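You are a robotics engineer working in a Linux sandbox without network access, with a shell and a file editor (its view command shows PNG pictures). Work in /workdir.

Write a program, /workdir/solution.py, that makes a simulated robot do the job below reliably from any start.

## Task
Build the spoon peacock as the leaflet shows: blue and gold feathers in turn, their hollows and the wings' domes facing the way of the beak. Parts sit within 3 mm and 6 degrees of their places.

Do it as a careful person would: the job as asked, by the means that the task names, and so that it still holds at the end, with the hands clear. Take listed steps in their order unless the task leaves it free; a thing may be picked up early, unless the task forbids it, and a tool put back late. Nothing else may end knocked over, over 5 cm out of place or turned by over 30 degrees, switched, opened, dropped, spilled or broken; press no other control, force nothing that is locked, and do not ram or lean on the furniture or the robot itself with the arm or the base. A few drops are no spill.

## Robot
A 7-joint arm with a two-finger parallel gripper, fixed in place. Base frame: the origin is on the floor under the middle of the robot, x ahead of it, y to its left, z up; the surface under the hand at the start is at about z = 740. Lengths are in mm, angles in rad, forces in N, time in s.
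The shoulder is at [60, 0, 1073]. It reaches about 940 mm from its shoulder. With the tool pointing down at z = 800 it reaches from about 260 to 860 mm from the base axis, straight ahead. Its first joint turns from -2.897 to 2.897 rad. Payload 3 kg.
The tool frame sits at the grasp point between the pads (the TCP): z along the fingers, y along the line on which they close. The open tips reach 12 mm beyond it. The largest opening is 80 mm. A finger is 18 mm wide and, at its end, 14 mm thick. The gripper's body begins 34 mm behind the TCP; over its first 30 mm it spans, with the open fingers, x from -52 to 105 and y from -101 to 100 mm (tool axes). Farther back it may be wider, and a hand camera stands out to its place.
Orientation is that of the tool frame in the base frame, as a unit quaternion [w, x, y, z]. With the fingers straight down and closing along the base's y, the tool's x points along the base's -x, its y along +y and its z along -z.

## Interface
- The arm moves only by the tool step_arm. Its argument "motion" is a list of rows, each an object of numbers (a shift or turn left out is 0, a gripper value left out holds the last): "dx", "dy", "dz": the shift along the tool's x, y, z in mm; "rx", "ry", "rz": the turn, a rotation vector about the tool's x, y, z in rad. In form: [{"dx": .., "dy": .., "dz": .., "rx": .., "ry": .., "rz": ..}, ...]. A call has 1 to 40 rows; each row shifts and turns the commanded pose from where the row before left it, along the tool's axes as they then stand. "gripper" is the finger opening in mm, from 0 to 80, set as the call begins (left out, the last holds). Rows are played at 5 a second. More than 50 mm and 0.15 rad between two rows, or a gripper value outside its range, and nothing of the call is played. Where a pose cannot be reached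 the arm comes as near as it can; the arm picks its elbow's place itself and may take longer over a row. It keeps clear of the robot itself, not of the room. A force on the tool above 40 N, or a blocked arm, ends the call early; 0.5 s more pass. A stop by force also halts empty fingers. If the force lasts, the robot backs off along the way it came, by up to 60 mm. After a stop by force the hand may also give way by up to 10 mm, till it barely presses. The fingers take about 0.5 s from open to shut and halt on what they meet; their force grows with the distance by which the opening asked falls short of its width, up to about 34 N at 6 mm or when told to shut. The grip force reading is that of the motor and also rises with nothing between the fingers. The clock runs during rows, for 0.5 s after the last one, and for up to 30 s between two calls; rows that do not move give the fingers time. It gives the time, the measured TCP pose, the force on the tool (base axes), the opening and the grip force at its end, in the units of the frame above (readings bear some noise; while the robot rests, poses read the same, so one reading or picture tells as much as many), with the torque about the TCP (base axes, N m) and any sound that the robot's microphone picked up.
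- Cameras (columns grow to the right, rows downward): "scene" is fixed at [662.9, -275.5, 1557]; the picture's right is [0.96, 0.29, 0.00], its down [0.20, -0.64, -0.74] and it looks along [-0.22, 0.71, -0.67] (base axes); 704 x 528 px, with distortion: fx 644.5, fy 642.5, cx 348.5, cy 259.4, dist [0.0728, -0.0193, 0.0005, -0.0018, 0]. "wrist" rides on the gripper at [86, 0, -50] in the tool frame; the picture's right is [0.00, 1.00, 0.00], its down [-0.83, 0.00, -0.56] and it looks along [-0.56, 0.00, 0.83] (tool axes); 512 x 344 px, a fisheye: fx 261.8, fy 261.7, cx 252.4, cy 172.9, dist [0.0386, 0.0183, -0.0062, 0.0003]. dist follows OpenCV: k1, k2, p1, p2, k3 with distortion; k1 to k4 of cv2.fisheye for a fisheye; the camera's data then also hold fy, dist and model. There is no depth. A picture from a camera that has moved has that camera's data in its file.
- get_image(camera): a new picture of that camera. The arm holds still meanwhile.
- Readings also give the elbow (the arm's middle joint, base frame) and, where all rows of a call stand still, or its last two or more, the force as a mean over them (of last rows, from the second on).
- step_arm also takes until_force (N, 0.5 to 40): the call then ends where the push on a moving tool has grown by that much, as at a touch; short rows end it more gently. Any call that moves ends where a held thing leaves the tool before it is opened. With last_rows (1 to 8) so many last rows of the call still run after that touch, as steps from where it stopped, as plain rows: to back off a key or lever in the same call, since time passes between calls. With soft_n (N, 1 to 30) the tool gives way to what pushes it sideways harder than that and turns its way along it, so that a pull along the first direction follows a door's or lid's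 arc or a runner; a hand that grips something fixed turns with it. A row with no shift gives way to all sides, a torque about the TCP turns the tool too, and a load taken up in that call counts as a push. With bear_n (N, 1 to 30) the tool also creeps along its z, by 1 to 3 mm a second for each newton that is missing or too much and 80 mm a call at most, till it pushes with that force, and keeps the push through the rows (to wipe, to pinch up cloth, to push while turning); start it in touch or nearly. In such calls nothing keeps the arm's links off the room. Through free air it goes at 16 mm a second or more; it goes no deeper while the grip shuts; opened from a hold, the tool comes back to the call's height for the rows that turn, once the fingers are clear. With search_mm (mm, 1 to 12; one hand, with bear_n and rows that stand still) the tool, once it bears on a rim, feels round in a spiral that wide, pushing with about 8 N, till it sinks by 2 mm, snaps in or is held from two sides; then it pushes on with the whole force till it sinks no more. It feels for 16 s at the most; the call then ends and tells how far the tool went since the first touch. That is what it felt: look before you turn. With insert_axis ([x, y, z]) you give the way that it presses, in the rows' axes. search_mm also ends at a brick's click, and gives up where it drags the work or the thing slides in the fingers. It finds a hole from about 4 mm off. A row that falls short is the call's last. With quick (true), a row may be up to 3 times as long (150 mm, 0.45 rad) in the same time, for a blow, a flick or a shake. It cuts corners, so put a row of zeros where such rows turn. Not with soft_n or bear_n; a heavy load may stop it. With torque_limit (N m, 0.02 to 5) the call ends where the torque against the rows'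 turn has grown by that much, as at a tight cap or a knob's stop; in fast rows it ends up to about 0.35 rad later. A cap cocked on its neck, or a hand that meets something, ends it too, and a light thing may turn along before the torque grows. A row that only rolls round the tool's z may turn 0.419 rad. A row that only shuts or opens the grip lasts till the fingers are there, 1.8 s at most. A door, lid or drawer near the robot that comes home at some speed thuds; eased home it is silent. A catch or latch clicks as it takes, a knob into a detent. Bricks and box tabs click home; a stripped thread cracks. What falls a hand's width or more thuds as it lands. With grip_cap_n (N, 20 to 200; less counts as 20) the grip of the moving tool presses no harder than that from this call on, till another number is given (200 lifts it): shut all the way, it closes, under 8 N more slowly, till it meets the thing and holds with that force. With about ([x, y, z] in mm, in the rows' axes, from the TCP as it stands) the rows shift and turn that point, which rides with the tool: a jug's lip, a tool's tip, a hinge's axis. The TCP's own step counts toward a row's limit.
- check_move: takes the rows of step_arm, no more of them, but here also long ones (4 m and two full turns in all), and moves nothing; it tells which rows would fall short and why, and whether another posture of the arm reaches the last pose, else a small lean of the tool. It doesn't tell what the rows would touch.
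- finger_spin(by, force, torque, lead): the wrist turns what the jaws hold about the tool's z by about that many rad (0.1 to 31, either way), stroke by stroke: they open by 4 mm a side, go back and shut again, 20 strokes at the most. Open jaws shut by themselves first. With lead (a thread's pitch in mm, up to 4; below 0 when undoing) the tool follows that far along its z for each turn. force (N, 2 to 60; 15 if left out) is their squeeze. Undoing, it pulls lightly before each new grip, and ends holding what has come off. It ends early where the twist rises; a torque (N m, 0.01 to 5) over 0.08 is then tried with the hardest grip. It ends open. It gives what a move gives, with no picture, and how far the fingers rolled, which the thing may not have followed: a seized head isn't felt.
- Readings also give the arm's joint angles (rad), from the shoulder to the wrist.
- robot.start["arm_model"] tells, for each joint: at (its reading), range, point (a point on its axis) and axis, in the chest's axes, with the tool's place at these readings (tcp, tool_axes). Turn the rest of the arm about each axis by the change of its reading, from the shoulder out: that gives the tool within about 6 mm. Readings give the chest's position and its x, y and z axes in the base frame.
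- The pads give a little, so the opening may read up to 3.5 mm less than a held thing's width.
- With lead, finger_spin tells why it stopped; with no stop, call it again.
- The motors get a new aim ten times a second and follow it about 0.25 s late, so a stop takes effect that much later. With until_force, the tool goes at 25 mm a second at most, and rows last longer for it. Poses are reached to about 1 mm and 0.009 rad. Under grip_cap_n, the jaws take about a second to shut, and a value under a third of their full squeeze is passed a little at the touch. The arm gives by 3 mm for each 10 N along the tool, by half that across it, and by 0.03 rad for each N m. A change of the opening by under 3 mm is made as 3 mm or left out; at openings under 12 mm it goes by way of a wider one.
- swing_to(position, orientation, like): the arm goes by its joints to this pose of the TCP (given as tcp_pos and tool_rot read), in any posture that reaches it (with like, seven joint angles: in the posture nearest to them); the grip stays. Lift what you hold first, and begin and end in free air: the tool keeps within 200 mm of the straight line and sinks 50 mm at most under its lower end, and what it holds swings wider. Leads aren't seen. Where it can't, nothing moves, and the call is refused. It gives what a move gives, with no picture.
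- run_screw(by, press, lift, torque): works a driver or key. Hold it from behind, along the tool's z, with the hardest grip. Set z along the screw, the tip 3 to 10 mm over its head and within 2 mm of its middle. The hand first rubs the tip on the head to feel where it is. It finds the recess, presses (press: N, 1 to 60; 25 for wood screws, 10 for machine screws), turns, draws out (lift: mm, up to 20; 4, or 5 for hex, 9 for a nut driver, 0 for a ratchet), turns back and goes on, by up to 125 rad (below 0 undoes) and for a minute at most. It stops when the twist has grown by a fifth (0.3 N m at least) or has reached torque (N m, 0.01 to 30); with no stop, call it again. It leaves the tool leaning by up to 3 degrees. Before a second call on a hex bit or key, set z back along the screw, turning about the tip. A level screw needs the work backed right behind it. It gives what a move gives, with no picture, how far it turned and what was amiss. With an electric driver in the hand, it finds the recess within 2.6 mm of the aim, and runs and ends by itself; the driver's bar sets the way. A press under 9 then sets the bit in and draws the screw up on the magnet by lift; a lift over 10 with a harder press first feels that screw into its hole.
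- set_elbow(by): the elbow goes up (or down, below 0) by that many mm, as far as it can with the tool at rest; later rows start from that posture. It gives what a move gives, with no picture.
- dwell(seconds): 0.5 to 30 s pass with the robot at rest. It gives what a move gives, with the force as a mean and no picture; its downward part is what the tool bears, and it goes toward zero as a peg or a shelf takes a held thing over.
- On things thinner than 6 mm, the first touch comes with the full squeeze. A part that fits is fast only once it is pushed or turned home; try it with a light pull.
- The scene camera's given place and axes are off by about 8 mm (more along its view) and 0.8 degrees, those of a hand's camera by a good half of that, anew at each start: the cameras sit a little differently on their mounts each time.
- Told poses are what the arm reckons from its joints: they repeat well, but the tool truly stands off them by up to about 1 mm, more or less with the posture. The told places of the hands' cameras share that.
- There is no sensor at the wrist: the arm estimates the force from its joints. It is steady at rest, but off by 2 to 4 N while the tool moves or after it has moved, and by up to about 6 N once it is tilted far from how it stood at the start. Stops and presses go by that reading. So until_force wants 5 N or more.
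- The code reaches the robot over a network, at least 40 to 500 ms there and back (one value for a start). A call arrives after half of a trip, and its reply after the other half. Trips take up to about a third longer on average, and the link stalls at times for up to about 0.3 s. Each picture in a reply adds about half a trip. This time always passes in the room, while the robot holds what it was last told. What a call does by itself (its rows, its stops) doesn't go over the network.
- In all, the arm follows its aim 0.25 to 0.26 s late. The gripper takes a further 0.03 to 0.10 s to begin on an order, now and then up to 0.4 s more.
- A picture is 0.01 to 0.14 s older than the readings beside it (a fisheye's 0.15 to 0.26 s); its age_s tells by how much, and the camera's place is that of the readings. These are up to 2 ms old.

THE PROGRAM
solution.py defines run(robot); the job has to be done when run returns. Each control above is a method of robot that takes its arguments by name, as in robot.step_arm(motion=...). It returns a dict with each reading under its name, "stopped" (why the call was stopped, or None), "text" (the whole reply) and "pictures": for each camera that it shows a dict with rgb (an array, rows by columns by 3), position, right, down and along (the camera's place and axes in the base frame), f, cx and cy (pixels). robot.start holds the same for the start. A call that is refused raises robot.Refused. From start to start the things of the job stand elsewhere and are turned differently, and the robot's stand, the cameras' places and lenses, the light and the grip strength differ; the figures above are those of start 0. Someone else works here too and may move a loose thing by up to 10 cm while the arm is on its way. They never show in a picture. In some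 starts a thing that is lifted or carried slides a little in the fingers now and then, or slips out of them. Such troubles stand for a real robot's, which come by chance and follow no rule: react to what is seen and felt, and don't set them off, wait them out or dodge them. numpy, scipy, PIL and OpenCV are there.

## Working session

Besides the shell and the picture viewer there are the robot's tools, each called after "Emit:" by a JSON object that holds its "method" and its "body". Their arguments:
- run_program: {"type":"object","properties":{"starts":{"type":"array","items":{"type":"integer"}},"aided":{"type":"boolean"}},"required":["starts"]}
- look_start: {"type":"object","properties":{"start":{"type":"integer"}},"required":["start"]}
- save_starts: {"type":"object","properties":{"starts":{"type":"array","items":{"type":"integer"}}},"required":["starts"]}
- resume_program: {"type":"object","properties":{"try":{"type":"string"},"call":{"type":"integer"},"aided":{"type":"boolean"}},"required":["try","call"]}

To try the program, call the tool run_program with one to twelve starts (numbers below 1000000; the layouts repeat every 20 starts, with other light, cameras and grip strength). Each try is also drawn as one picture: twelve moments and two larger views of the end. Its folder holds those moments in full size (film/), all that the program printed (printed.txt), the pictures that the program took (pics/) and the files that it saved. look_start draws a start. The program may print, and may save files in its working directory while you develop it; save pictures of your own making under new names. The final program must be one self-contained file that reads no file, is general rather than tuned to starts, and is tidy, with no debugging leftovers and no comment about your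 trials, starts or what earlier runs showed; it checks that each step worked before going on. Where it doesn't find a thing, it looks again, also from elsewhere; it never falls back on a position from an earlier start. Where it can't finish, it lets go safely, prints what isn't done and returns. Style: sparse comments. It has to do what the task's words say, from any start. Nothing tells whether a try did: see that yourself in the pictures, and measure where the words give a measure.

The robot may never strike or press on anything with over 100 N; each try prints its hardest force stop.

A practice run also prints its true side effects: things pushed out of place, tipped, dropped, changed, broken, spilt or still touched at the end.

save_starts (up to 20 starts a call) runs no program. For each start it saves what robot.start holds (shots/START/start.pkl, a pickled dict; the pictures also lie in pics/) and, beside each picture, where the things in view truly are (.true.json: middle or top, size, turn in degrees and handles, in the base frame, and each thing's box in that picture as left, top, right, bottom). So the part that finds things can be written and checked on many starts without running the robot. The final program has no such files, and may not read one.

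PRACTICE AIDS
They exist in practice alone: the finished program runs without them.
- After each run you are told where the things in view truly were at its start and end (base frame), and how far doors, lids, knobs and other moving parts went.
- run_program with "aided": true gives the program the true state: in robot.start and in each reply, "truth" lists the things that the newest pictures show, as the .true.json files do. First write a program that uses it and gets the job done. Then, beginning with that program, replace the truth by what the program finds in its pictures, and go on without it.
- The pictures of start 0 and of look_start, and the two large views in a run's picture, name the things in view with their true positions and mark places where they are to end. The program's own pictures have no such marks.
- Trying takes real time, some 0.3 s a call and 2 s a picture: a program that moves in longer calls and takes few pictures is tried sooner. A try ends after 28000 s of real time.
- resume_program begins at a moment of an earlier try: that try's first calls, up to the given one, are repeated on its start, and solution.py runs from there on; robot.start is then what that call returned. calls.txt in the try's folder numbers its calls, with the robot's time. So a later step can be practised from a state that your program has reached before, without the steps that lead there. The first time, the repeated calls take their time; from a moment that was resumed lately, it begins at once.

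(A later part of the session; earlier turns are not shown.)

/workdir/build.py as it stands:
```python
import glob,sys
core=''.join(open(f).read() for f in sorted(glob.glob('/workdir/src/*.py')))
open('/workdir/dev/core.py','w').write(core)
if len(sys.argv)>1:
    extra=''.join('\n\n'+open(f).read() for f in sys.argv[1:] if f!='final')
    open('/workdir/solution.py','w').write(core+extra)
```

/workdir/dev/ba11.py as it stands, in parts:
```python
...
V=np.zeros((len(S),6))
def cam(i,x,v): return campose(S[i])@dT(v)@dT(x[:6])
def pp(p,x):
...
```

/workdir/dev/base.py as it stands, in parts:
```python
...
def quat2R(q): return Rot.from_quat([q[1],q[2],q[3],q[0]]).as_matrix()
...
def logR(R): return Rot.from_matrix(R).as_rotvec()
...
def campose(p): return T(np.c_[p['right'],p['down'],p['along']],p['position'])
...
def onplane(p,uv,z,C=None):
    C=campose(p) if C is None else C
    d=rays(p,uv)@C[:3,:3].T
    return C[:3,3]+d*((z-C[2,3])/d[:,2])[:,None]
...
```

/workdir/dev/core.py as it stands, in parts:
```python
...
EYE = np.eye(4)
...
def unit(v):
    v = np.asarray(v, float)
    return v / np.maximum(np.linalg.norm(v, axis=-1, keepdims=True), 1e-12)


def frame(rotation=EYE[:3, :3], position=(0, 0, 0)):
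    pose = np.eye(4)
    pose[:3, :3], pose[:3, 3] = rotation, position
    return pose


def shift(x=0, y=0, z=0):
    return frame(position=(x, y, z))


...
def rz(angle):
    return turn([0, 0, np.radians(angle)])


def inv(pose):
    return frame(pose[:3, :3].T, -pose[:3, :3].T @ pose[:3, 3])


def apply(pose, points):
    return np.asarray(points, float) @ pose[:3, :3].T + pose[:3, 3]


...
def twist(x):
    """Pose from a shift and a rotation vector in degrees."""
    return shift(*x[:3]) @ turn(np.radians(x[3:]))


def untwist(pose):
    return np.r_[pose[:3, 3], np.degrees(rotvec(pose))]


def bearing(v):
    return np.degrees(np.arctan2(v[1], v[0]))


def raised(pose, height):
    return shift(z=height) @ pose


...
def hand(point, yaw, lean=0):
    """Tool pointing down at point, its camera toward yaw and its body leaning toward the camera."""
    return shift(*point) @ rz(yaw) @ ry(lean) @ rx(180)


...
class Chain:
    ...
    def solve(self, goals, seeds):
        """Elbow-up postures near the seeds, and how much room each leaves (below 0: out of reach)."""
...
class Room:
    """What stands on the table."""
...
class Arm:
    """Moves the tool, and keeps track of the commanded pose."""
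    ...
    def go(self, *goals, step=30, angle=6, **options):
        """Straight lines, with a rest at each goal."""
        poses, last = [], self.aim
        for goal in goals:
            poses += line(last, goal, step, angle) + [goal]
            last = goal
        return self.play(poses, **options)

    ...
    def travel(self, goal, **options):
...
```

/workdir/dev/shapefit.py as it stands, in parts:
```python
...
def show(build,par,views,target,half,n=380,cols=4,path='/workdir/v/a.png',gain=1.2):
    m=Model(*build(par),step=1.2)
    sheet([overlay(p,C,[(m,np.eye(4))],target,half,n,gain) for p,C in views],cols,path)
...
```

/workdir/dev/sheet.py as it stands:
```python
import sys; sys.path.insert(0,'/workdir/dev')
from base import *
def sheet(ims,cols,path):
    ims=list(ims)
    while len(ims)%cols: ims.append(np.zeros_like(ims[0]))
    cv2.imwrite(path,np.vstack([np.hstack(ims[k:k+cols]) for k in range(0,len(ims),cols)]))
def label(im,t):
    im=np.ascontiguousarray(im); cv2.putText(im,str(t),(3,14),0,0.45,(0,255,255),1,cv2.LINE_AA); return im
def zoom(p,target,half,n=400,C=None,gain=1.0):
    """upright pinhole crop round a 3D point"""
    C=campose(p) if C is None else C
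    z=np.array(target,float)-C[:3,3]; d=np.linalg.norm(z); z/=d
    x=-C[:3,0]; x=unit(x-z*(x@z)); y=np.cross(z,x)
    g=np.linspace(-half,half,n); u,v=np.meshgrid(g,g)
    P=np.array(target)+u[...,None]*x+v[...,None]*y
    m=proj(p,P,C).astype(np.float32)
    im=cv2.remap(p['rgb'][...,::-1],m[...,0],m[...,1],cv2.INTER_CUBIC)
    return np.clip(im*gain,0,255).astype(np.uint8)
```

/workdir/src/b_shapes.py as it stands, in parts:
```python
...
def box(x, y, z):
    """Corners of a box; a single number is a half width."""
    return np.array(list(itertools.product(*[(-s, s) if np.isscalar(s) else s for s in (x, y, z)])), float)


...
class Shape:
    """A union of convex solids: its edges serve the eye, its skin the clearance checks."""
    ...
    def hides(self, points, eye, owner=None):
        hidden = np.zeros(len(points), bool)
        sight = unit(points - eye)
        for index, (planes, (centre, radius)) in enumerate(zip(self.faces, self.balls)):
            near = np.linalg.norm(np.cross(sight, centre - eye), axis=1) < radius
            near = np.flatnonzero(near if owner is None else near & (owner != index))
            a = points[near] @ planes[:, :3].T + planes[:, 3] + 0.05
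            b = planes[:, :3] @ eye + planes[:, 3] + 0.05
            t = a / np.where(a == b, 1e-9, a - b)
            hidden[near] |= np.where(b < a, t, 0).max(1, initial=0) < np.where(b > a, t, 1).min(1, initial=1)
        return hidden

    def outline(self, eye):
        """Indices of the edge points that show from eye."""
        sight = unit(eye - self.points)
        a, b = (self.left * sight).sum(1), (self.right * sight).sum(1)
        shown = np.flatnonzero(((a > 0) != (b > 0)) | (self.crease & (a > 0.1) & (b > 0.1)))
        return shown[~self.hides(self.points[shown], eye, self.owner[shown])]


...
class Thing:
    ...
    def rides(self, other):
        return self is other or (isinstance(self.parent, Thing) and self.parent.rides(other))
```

View /workdir/v/a.png

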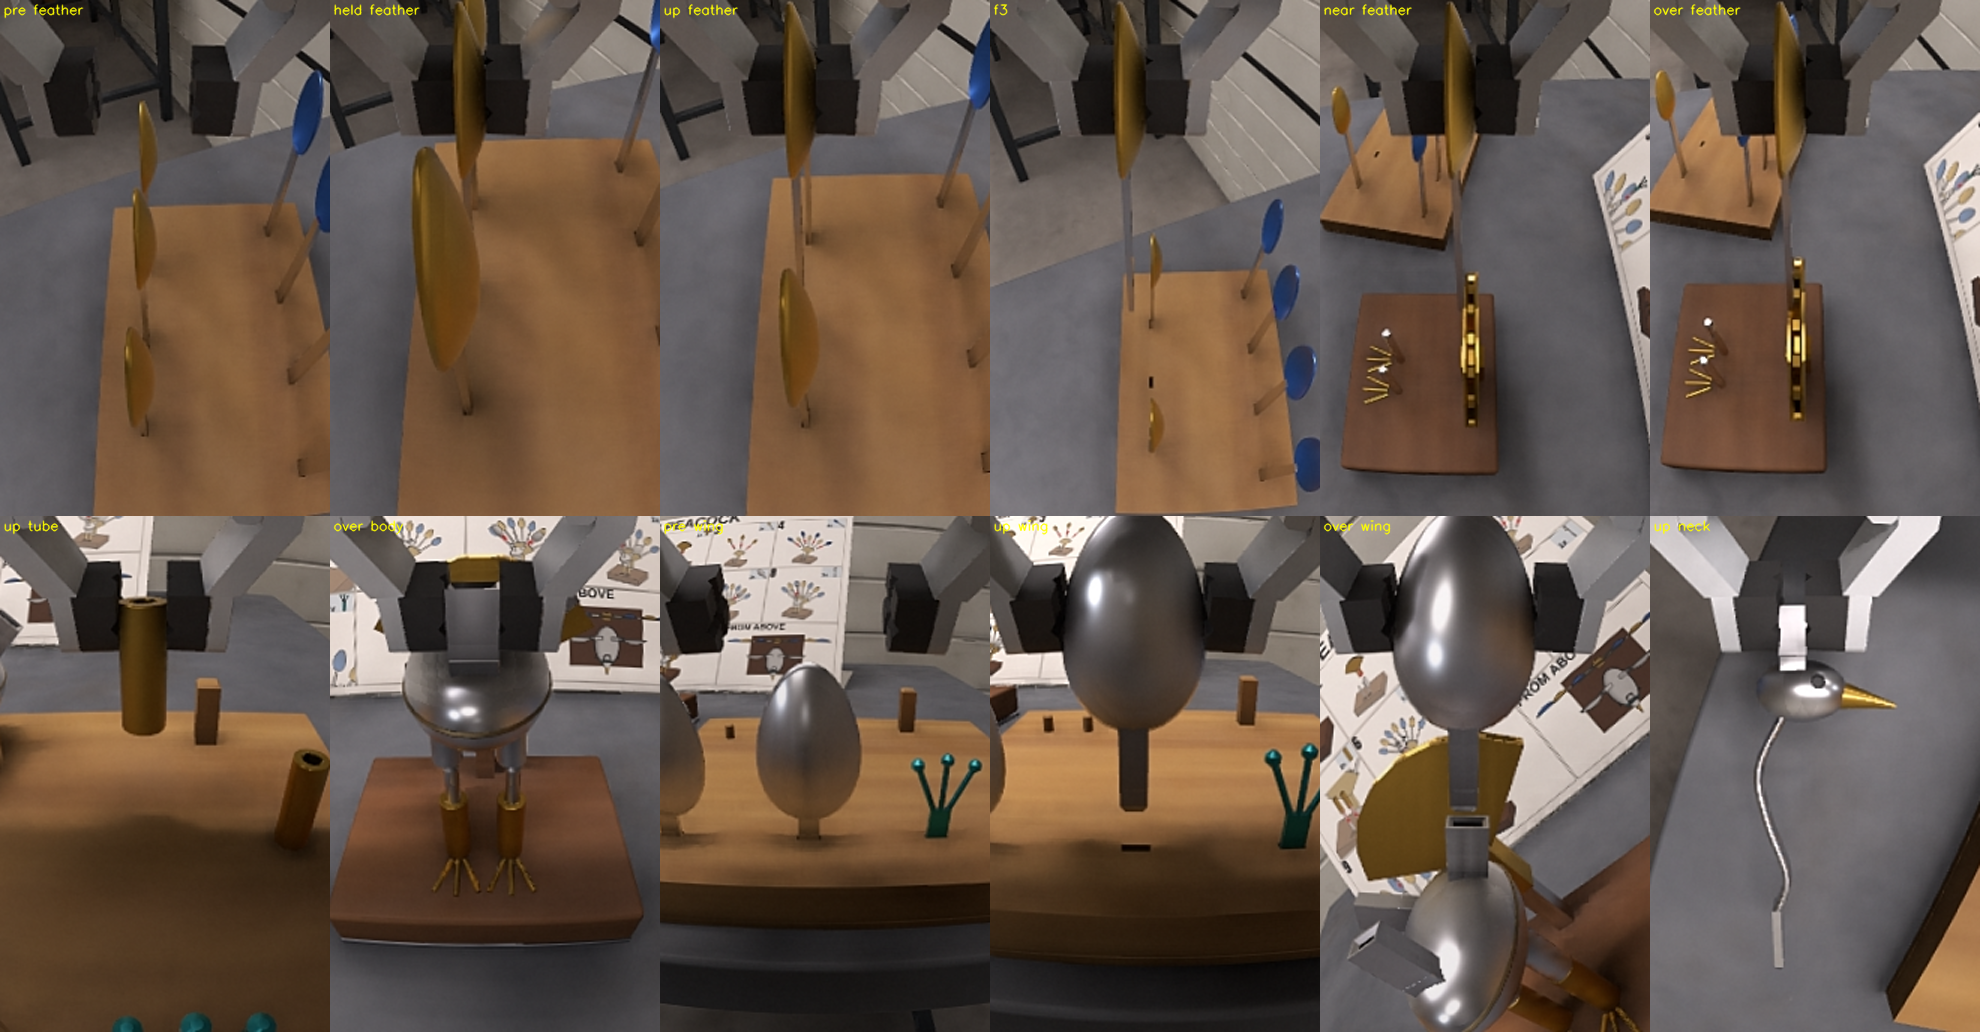

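```bash
cd /workdir; python - <<'EOF'
import sys,pickle; sys.path.insert(0,'/workdir/dev')
from vis import *
import json,glob
for i in range(20):
    s=pickle.load(open(f'shots/{i}/start.pkl','rb')); G=T(quat2R(s['tool_rot']),s['tcp_pos']); p=s['pictures']['wrist']; M=inv(G)@campose(p)
    c=s['pictures']['scene']; x=onplane(c,[[c['cx'],c['cy']]],740)[0]
    t=json.load(open(glob.glob(f'shots/{i}/pics/*scene.true.json')[0])); t=t if isinstance(t,list) else t.get('things',t)
    az=[np.degrees(np.arctan2(k['centre'][1],k['centre'][0])) for k in t]
    print(i,M[:3,3].round(1),M[:3,2].round(3),p['f'],p['rgb'].shape[:2],s['tcp_pos'],s['chest position'],'look',round(np.degrees(np.arctan2(x[1],x[0]))),round(np.hypot(*x[:2])),'things',round(min(az)),round(max(az)))
EOF
```

```text
0 [ 86.4  -0.7 -50.9] [-0.562  0.001  0.828] 261.8 (344, 512) [137.5, 456.2, 1024.0] [-0.1, -0.0, 1073.0] look 56 714 things 17 75
1 [ 85.8  -0.9 -50.8] [-0.564 -0.     0.826] 261.8 (344, 512) [346.3, -236.4, 1048.1] [-0.1, -0.1, 1073.0] look -4 517 things -38 24
2 [ 85.2  -0.1 -50.6] [-0.562 -0.002  0.827] 261.8 (344, 512) [456.0, -68.2, 991.2] [0.2, 0.2, 1073.1] look 5 521 things -31 30
3 [ 86.9   1.  -51.1] [-0.564  0.     0.826] 261.8 (344, 512) [478.5, -158.3, 1062.4] [0.0, 0.1, 1073.1] look 32 576 things 1 59
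4 [ 85.8  -1.  -51.1] [-0.562 -0.     0.827] 261.8 (344, 512) [382.7, 110.9, 1095.3] [0.1, 0.0, 1073.0] look 46 473 things 18 74
5 [ 85.9   1.2 -50.9] [-0.562  0.     0.827] 261.8 (344, 512) [412.8, -199.8, 1041.2] [-0.0, -0.0, 1072.9] look -16 564 things -46 23
6 [ 86.8  -0.6 -50.9] [-0.561  0.     0.828] 261.8 (344, 512) [115.2, 531.1, 1075.5] [-0.1, 0.0, 1073.0] look 46 486 things 15 70
7 [ 85.1  -0.8 -51.2] [-0.563  0.     0.827] 261.8 (344, 512) [391.8, 286.9, 1090.7] [0.0, 0.0, 1073.0] look 33 729 things 11 60
8 [ 85.3   0.4 -50.7] [-0.562  0.001  0.827] 261.8 (344, 512) [402.5, 270.2, 1071.8] [-0.0, 0.1, 1072.9] look 33 641 things 11 60
9 [ 86.4  -1.2 -51. ] [-0.563 -0.002  0.826] 261.8 (344, 512) [446.7, -24.9, 1019.5] [0.1, -0.0, 1073.0] look -9 578 things -52 22
10 [ 85.5   0.7 -51.1] [-0.562 -0.     0.827] 261.8 (344, 512) [317.2, 461.4, 1077.3] [0.0, 0.2, 1073.0] look 58 723 things 16 75
11 [ 84.9   0.2 -50.9] [-0.561  0.     0.828] 261.8 (344, 512) [525.6, -8.0, 989.7] [0.1, 0.1, 1073.1] look 35 482 things 2 64
12 [ 86.9  -0.2 -50.9] [-0.561 -0.     0.828] 261.8 (344, 512) [555.6, 12.6, 998.2] [0.0, 0.1, 1073.0] look -29 438 things -48 20
13 [ 85.7   1.1 -51.4] [-0.563 -0.001  0.827] 261.8 (344, 512) [188.6, 469.4, 1003.4] [0.0, -0.1, 1072.9] look 36 580 things 9 66
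14 [ 87.    0.  -50.8] [-0.562 -0.001  0.827] 261.8 (344, 512) [469.2, 122.2, 1041.9] [-0.1, 0.1, 1073.1] look 53 620 things 12 72
15 [ 86.7  -1.1 -51. ] [-0.562 -0.     0.827] 261.8 (344, 512) [407.1, 263.6, 1017.8] [0.2, 0.0, 1072.9] look 33 549 things 6 62
16 [ 87.    0.8 -51.1] [-0.56  -0.004  0.829] 261.8 (344, 512) [396.4, -40.4, 1095.1] [0.1, 0.1, 1073.0] look 36 671 things 14 64
17 [ 85.6  -0.7 -51. ] [-0.563 -0.002  0.826] 261.8 (344, 512) [268.7, 389.0, 1047.9] [-0.1, -0.1, 1072.9] look 34 559 things 7 62
18 [ 85.1  -0.1 -51.2] [-0.563  0.001  0.827] 261.8 (344, 512) [454.9, 90.2, 1001.5] [-0.1, -0.0, 1073.0] look 9 495 things -31 42
19 [ 86.4   1.2 -51.1] [-0.56   0.     0.828] 261.8 (344, 512) [73.4, 377.2, 1061.5] [0.1, 0.1, 1072.9] look 42 598 things 18 68
```

```bash
cd /workdir; python - <<'EOF'
import sys,pickle; sys.path.insert(0,'/workdir/dev')
from vis import *
for f,st in (('006',6),('010',3)):
  S=pickle.load(open(f'runs/{f}_start11/shots.pkl','rb'))
  for p in S[::st]:
    s=p['read']; G=T(quat2R(s['tool_rot']),s['tcp_pos']); M=inv(G)@campose(p); E=G@CAM
    print(p['tag'][:14].ljust(14),M[:3,3].round(1),'base',(campose(p)[:3,3]-E[:3,3]).round(1),(logR(campose(p)[:3,:3]@E[:3,:3].T)*1000).round(1),np.round(s['tcp_pos']),s['force'])
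EOF
```

```text
body 135 56 13 [ 85.8   0.9 -51.3] base [0.8 0.5 1.3] [ 0.7 -0.6 -1.6] [551. 196. 866.] [-0.3, -0.3, 0.5]
body 270 88 15 [ 86.3  -1.4 -50.8] base [1.4 0.2 0.8] [2.4 2.2 4.5] [543. 245. 867.] [1.0, 0.6, 0.1]
fan 135 56 125 [ 85.7   0.2 -51. ] base [ 0.3 -0.1  1. ] [-1.1 -0.7  1.2] [647. 130. 874.] [0.0, 0.6, 0.4]
fan 270 88 140 [ 86.2  -1.3 -51. ] base [1.3 0.4 0.9] [1.7 0.2 4.8] [635. 181. 872.] [0.9, 0.5, 0.5]
tubes 135 56 1 [ 85.5  -0.  -50.9] base [ 0.4 -0.4  0.9] [-1.  -0.8  0.5] [584.  99. 871.] [0.3, 0.0, 0.9]
tubes 270 88 1 [ 86.6  -1.  -51. ] base [1.  0.  1.1] [ 2.8 -0.6  3.4] [588. 134. 871.] [1.2, 0.4, 0.1]
wing 135 56 12 [ 86.    1.  -50.9] base [0.7 0.7 0.9] [-3.3 -1.  -1.5] [479.  91. 854.] [0.1, 0.5, 1.4]
wing 270 88 14 [ 86.4  -1.3 -51.1] base [1.3 0.3 1.1] [ 2.5 -0.6  3.9] [467. 144. 852.] [1.3, -0.2, -0.2]
crest 135 56 1 [ 85.8   0.8 -50.6] base [0.7 0.4 0.6] [-2.2 -1.1  1.4] [536.  41. 853.] [-0.6, 0.3, 0.4]
crest 270 88 1 [ 86.4  -1.2 -50.9] base [1.2 0.1 1. ] [3.9 0.4 3.7] [535.  80. 852.] [0.8, 0.6, 0.1]
plinth 135 56  [ 86.3   0.6 -51. ] base [0.2 0.6 1. ] [-2.  -0.6 -0.4] [492. 337. 848.] [-0.3, 0.5, 0.4]
plinth 270 88  [ 86.6  -1.  -51. ] base [1.  0.1 1.2] [1.2 1.7 3.1] [483. 388. 847.] [1.3, 0.5, 0.1]
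neck 135 56 11 [ 85.7   0.8 -51.2] base [0.8 0.3 1.2] [ 0.2 -0.8  0.4] [698.   8. 792.] [-0.9, 0.7, 0.2]
feather 203 56 [ 85.1   0.1 -50.7] base [0.7 0.5 0.7] [ 1. -0. -3.] [322. 481. 907.] [0.6, -0.4, -0.4]
pre plinth     [ 86.8  -0.6 -51. ] base [ 0.9 -0.3  1. ] [ 1.7 -0.7 -0.6] [474. 360. 908.] [-0.4, 1.3, -0.8]
plinth         [ 87.    0.1 -50.8] base [0.9 0.5 0.8] [-1.5  1.1  0.8] [476. 349. 908.] [0.8, 0.0, -1.5]
up fan         [ 86.9  -1.1 -50.9] base [1.4 0.2 0.9] [1.  2.  1.5] [635. 140. 874.] [0.1, 0.5, -2.6]
let fan        [ 86.6  -1.  -51.1] base [1.2 0.1 1.1] [ 1.5  2.3 -0.7] [521. 379. 870.] [1.2, 1.0, 1.0]
held tube      [ 85.2  -0.3 -50.7] base [0.6 0.2 1. ] [ 1.5 -1.2 -1.2] [572. 112. 795.] [-1.2, -0.3, -0.9]
in tube        [ 84.7  -0.4 -51. ] base [0.9 0.2 1.4] [0.5 0.8 0.4] [470. 359. 836.] [0.5, 0.4, 0.2]
pre tube       [ 85.2  -0.6 -50.5] base [0.8 0.  0.7] [ 2.2 -0.6  0.5] [595.  64. 841.] [-0.8, 0.0, -0.4]
over tube      [ 84.9  -0.3 -50.8] base [0.8 0.2 1.1] [-0.2 -1.1 -1.9] [484. 339. 857.] [-1.0, -0.5, -0.4]
left tube      [ 85.   -0.1 -50.3] base [0.7 0.4 0.6] [ 0.2 -1.2 -1.8] [470. 329. 884.] [-0.4, 0.2, -0.9]
up body        [ 85.2  -0.5 -50.8] base [ 0.8 -0.   1. ] [ 1.3 -1.8  0.5] [529. 189. 872.] [-0.1, -0.4, -2.1]
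let body       [ 85.2  -0.5 -50.8] base [ 0.8 -0.1  1. ] [ 0.9 -1.1  1.1] [460. 337. 886.] [0.5, -0.1, -0.8]
held wing      [ 84.9  -0.8 -50.4] base [ 1.1 -0.1  0.9] [ 0.2 -1.4  1.4] [488.  85. 803.] [-0.9, -1.4, -0.5]
in wing        [ 85.1   0.1 -50.4] base [ 0.7 -0.1  0.6] [0.7 0.1 0.1] [519. 308. 895.] [-2.0, -0.8, 0.1]
pre wing       [ 85.3  -0.3 -50.6] base [ 0.4 -0.1  0.9] [ 1.2 -0.7 -1. ] [430. 105. 845.] [-0.6, 0.3, -0.7]
over wing      [ 85.1  -0.3 -50. ] base [0.6 0.5 0.5] [ 1.4 -0.2  0.5] [444. 414. 909.] [0.5, -0.2, -1.3]
left wing      [ 85.4  -0.7 -49.7] base [0.8 0.  0.5] [ 1.  -0.4  0.8] [413. 413. 926.] [0.9, -0.9, -2.5]
up neck        [ 86.9   1.1 -50.5] base [ 1.1 -0.2  1. ] [0.7 1.  0.9] [673. -28. 785.] [-1.1, -0.2, -2.6]
```

```bash
cd /workdir; sed -e 's/^def cam(i,x,v): return campose(S\[i\])/BASE=[campose(p) if sys.argv[2]=="cam" else T(quat2R(p["read"]["tool_rot"]),p["read"]["tcp_pos"])@CAM for p in S]\ndef cam(i,x,v): return BASE[i]/' -e '/^if not free/d' dev/ba11.py > dev/ba11b.py; (python dev/ba11b.py 0 cam | tail -4) & (python dev/ba11b.py 0 tcp | tail -4 > /tmp/tcp.txt); wait; cat /tmp/tcp.txt
```

```text
2 9646 0.088
[-4.765  2.21   2.167] [ 0.338 -0.125 -0.307] [  0.47    0.334  -0.007 210.004 199.659  20.549] [ -0.535   0.648  -0.004 139.1   109.152  27.592] [ 0. -0. -0.  0.]
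[0.107 0.119 0.153 0.535 0.384 0.465]
[0.069 0.091 0.125 0.    0.    0.    0.063 0.06  0.    0.088 0.085 0.131 0.093 0.097 0.    0.08  0.067 0.134 0.    0.    0.    0.   ]
2 9646 0.102
[-4.753  2.278  1.738] [ 0.269 -0.165 -0.295] [  0.074  -0.553  -0.007 210.007 199.77   19.902] [  0.441   0.308  -0.003 139.197 108.955  26.873] [ 0. -0. -0. -0.]
[0.145 0.159 0.17  0.896 0.798 1.524]
[0.07  0.093 0.126 0.    0.    0.    0.064 0.061 0.    0.09  0.086 0.132 0.093 0.099 0.001 0.082 0.071 0.135 0.    0.    0.    0.   ]
```

```bash
cd /workdir; cat > src/d_eye.py <<'EOF'


# ---------------------------------------------------------------- eye

DIRECTIONS = 8


def edge_kernels():
    v, u = np.mgrid[-4:5, -4:5]
    for angle in np.arange(DIRECTIONS) * np.pi / DIRECTIONS:
        across, along = u * np.cos(angle) + v * np.sin(angle), v * np.cos(angle) - u * np.sin(angle)
        kernel = across * np.exp(-across ** 2 / 1.3 - along ** 2 / 6)
        yield (kernel / (kernel * across).sum()).astype(np.float32)


def sample(image, pixels, method=cv2.INTER_LINEAR):
    grid = pixels.reshape(len(pixels), -1, 2).astype(np.float32)
    return cv2.remap(image, grid, None, method).reshape(pixels.shape[:-1] + image.shape[2:])


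class Picture:
    """A picture of the wrist camera, with the tool's pose and opening at the time."""

    def __init__(self, data, tool, opening):
        self.lens, self.tool, self.opening = data, tool, opening
        self.rgb = data["rgb"].astype(np.float32)
        self.size = np.array(self.rgb.shape[1::-1])
        smooth = cv2.GaussianBlur(self.rgb, (0, 0), 0.6)
        self.gradient = cv2.Sobel(smooth, -1, 1, 0) / 8, cv2.Sobel(smooth, -1, 0, 1) / 8
        power = np.array([cv2.transform(cv2.filter2D(self.rgb, -1, k) ** 2, np.ones((1, 3))) for k in edge_kernels()])
        self.noise = np.sqrt(np.quantile(power[:, ::4, ::4], 0.35))
        crosswise = np.roll(power, DIRECTIONS // 2, 0)
        peak = np.array([cv2.dilate(layer, np.ones((3, 3))) for layer in power])
        self.edgeness = power / (peak + crosswise + (3 * self.noise + 1) ** 2)

    def project(self, points):
        """Pixels of points in the camera's frame."""
        lens, radius = self.lens, np.hypot(points[..., 0], points[..., 1]) + 1e-9
        theta = np.minimum(np.arctan2(radius, points[..., 2]), 1.5)
        scale = theta * np.polyval(np.r_[lens["dist"][::-1], 1], theta ** 2) / radius
        return points[..., :2] * scale[..., None] * (lens["f"], lens["fy"]) + (lens["cx"], lens["cy"])

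    def inside(self, pixels):
        return ((pixels > 5) & (pixels < self.size - 6)).all(-1)

    def snap(self, pixels, normals, reach):
        """Offset along each normal to the nearest strong edge, and how far to trust it."""
        offsets = np.arange(-reach - 0.5, reach + 0.6, 0.5)
        tangents = normals[:, ::-1] * (1, -1)
        grid = (pixels[:, None, None] + offsets[:, None, None] * normals[:, None, None]
                + np.array([-1.2, 0, 1.2])[:, None] * tangents[:, None, None])
        slope = sum(sample(g, grid, cv2.INTER_CUBIC).mean(2) * n[:, None, None] for g, n in zip(self.gradient, normals.T))
        slope = np.linalg.norm(slope, axis=2)
        a, b, c = slope[:, :-2], slope[:, 1:-1], slope[:, 2:]
        merit = ((b >= a) & (b > c)) * np.sqrt(b) * np.exp(-(offsets[1:-1] / reach) ** 2)
        best = np.arange(len(pixels)), merit.argmax(1)
        a, b, c = a[best], b[best], c[best]
        offset = offsets[1:-1][best[1]] + np.clip(0.25 * (a - c) / np.minimum(a - 2 * b + c, -1e-6), -0.5, 0.5)
        return offset, (merit[best] > 0) * b ** 4 / (b ** 4 + (3 * self.noise + 1) ** 4)


class Sighting:
    """The edge points of a thing that should show in a picture."""

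    def __init__(self, eye, picture, thing, spacing=2.0):
        self.picture, self.thing = picture, thing
        pose, shape = eye.seen_pose(picture, thing), thing.shape
        shown = shape.outline(inv(pose)[:3, 3])
        points = apply(pose, shape.points[shown])
        pixels = picture.project(points)
        along = picture.project(points + 0.1 * shape.tangents[shown] @ pose[:3, :3].T) - pixels
        length = 10 * np.linalg.norm(along, axis=1) * shape.lengths[shown] * picture.inside(pixels)
        count = np.diff(np.cumsum(length) // spacing, prepend=0)
        keep = np.flatnonzero(count)
        keep = keep[~eye.hidden(picture, points[keep], thing)]
        self.local, self.weights = shape.points[shown[keep]], np.minimum(count[keep], 2)
        self.normals = unit(along[keep, ::-1] * (1, -1))
        self.direction = (np.arctan2(*self.normals.T[::-1]) / np.pi * DIRECTIONS).round().astype(int) % DIRECTIONS
        self.move(pose)

    def move(self, pose):
        self.points = apply(pose, self.local)
        self.pixels = self.picture.project(self.points)

    def jacobian(self, pivot):
        """Pixel motion for each unit of a twist in the pivot frame."""
        axes = pivot[:3, :3].T
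        swing = np.radians(1) * np.cross(axes, (self.points - pivot[:3, 3])[:, None])
        motion = np.concatenate([np.broadcast_to(axes, swing.shape), swing], 1)
        return (self.picture.project(self.points[:, None] + 0.01 * motion) - self.pixels[:, None]) / 0.01

    def support(self, pixels):
        u, v = np.moveaxis(np.clip(pixels + 0.5, 0, self.picture.size - 1).astype(int), -1, 0)
        return self.picture.edgeness[self.direction, v, u] @ self.weights


class Eye:
    """Fits the poses of things to the edges in pictures."""

    def __init__(self, robot, arm, room):
        self.robot, self.arm, self.room = robot, arm, room
        data = robot.start["pictures"]["wrist"]
        axes = Rotation.from_matrix(np.c_[data["right"], data["down"], data["along"]]).as_matrix()
        self.mount = inv(arm.pose) @ frame(axes, data["position"])
        self.finger = Shape([box((-10.5, 10.5), y, z) for y, z in
                             (((0.8, 16), (-9, 13)), ((4, 22), (-17, -8)), ((9, 29), (-36, -15)))], 50, 50)

    def look(self):
        return Picture(self.robot.get_image(camera="wrist")["pictures"]["wrist"], self.arm.pose, self.arm.opening)

    def seen_pose(self, picture, thing):
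        """Pose of a thing in the frame of the camera when it took the picture."""
        return inv((self.arm.pose if thing.rides(self.arm) else picture.tool) @ self.mount) @ thing.pose

    def hidden(self, picture, points, but=None):
        hidden = np.zeros(len(points), bool)
        screens = [(t.shape, self.seen_pose(picture, t)) for t in self.room.things if t is not but]
        screens += [(self.finger, inv(self.mount) @ rz(a) @ shift(y=picture.opening / 2)) for a in (0, 180)]
        for shape, pose in screens:
            back = inv(pose)
            hidden |= shape.hides(apply(back, points), back[:3, 3])
        return hidden

    def score(self, pictures, things):
        """The share of the expected edges that the pictures show."""
        sightings = [Sighting(self, p, t) for p in pictures for t in things]
        return sum(s.support(s.pixels) for s in sightings) / (sum(s.weights.sum() for s in sightings) + 10)

    def search(self, pictures, thing, slack, pivot=EYE):
        """Tries many poses within the slack (a twist's spread about the pivot) and takes the best."""
        sightings = [Sighting(self, p, thing, 3.0) for p in pictures]
        total = sum(s.weights.sum() for s in sightings) + 10
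        jacobians = [s.jacobian(self.seen_pose(s.picture, thing) @ pivot) * np.array(slack)[:, None] for s in sightings]
        random, elite = np.random.default_rng(0), np.zeros((1, 6))
        for count, spread in ((2500, 1.0), (1200, 0.4), (800, 0.2), (500, 0.1), (400, 0.04)):
            tries = elite[random.integers(len(elite), size=count)] + spread * random.normal(size=(count, 6))
            tries = np.vstack([elite, tries * np.sign(slack)])
            merit = sum(s.support(s.pixels + np.tensordot(tries, j, (1, 1))) for s, j in zip(sightings, jacobians))
            elite = tries[np.argsort(0.006 * (tries ** 2).sum(1) - merit / total)[:count // 60]]
        thing.local = thing.local @ pivot @ twist(elite[0] * slack) @ inv(pivot)

    def fit(self, pictures, slacks, search=True, mount_slack=0.0):
        """Fits things, each within its (slack, pivot); with mount_slack also the camera's mount."""
        things = list(slacks)
        before = [t.local @ slacks[t][1] for t in things] + [self.mount] + [p.tool @ self.mount for p in pictures]
        if search:
            for thing in things:
                self.search(pictures, thing, *slacks[thing])
        spread = np.concatenate([slacks[t][0] for t in things] + [np.repeat([4, 0.5], 3) * mount_slack]
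                                + [np.repeat([0.15, 0.06], 3)] * len(pictures))
        stiffness = 1 / np.maximum(spread, 1e-4) ** 2
        wobble = np.zeros((len(pictures), 6))
        for reach in (2.5, 2, 1.5, 1.5):
            now = [t.local @ slacks[t][1] for t in things] + [self.mount]
            drift = np.concatenate([untwist(inv(a) @ b) for a, b in zip(before, now)] + list(wobble))
            rows, offsets, trusts = [np.zeros((0, len(spread)))], [[]], [[]]
            for (k, picture), thing in itertools.product(enumerate(pictures), things):
                s = Sighting(self, picture, thing)
                if not len(s.pixels):
                    continue
                fixed = not thing.rides(self.arm)
                s.move(twist(-wobble[k] * fixed) @ self.seen_pose(picture, thing))
                columns = np.zeros((len(s.pixels), len(before), 6, 2))
                for i, other in enumerate(things):
                    if thing.rides(other):
                        columns[:, i] = s.jacobian(self.seen_pose(picture, other) @ slacks[other][1])
                columns[:, len(things)] = -s.jacobian(EYE)
                columns[:, len(things) + 1 + k] = columns[:, len(things)] * fixed
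                offset, trust = picture.snap(s.pixels, s.normals, reach)
                rows.append((columns * s.normals[:, None, None]).sum(3).reshape(len(offset), -1))
                offsets.append(offset)
                trusts.append(trust * s.weights)
            rows, offsets, trusts = map(np.concatenate, (rows, offsets, trusts))
            step = np.zeros(len(spread))
            for _ in range(4):
                weighted = rows.T * trusts / (1 + ((offsets - rows @ step) / (0.5 * reach)) ** 2) ** 2
                step = np.linalg.solve(weighted @ rows + np.diag(stiffness), weighted @ offsets - stiffness * drift)
            step = step.reshape(-1, 6)
            for thing, x in zip(things, step):
                thing.local = thing.local @ slacks[thing][1] @ twist(x) @ inv(slacks[thing][1])
            self.mount = self.mount @ twist(step[len(things)])
            wobble += step[len(things) + 1:]
        return [self.score(pictures, [t]) for t in things]
EOF
python - <<'EOF'
import re
s=open('/workdir/src/b_shapes.py').read()
s=s.replace("        return self is other or (isinstance(self.parent, Thing) and self.parent.rides(other))","        return other in (self, self.parent) or (isinstance(self.parent, Thing) and self.parent.rides(other))")
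s=s.replace("""            near = np.flatnonzero(near if owner is None else near & (owner != index))
""","""            near = np.flatnonzero(near if owner is None else near & (owner != index))
            if not len(near):
                continue
""").replace(".max(1, initial=0) < np.where(b > a, t, 1).min(1, initial=1)",".max(1).clip(0) < np.where(b > a, t, 1).min(1).clip(None, 1)")
s=s.replace("near = np.linalg.norm(np.cross(sight, centre - eye), axis=1) < radius","near = (sight @ (centre - eye)) ** 2 > (centre - eye) @ (centre - eye) - radius ** 2")
open('/workdir/src/b_shapes.py','w').write(s)
EOF
cat > dev/survey.py <<'EOF'
import pickle
def run(robot):
    room=Room(740); a=Arm(robot,room); shots=[]
    c=robot.start['pictures']['scene']; x=c['position']+c['along']*(740-c['position'][2])/c['along'][2]; az=bearing(x)
    a.go(raised(a.aim,1150-a.aim[2,3]))
    order=[-32,0,32] if bearing(a.aim[:3,3])<az else [32,0,-32]
    for d in order:
        a.travel(rz(az+d)@hand((570,0,1130),180,-22))
        p=robot.get_image(camera='wrist'); shots.append(dict(data=p['pictures']['wrist'],tool=a.pose,opening=a.opening,truth=p['truth']))
        print(a.reading['time'],a.reading['joint angles'])
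    pickle.dump(dict(start=robot.start,shots=shots),open('survey.pkl','wb'))
EOF
python build.py dev/survey.py
```

```text
(no output)
```

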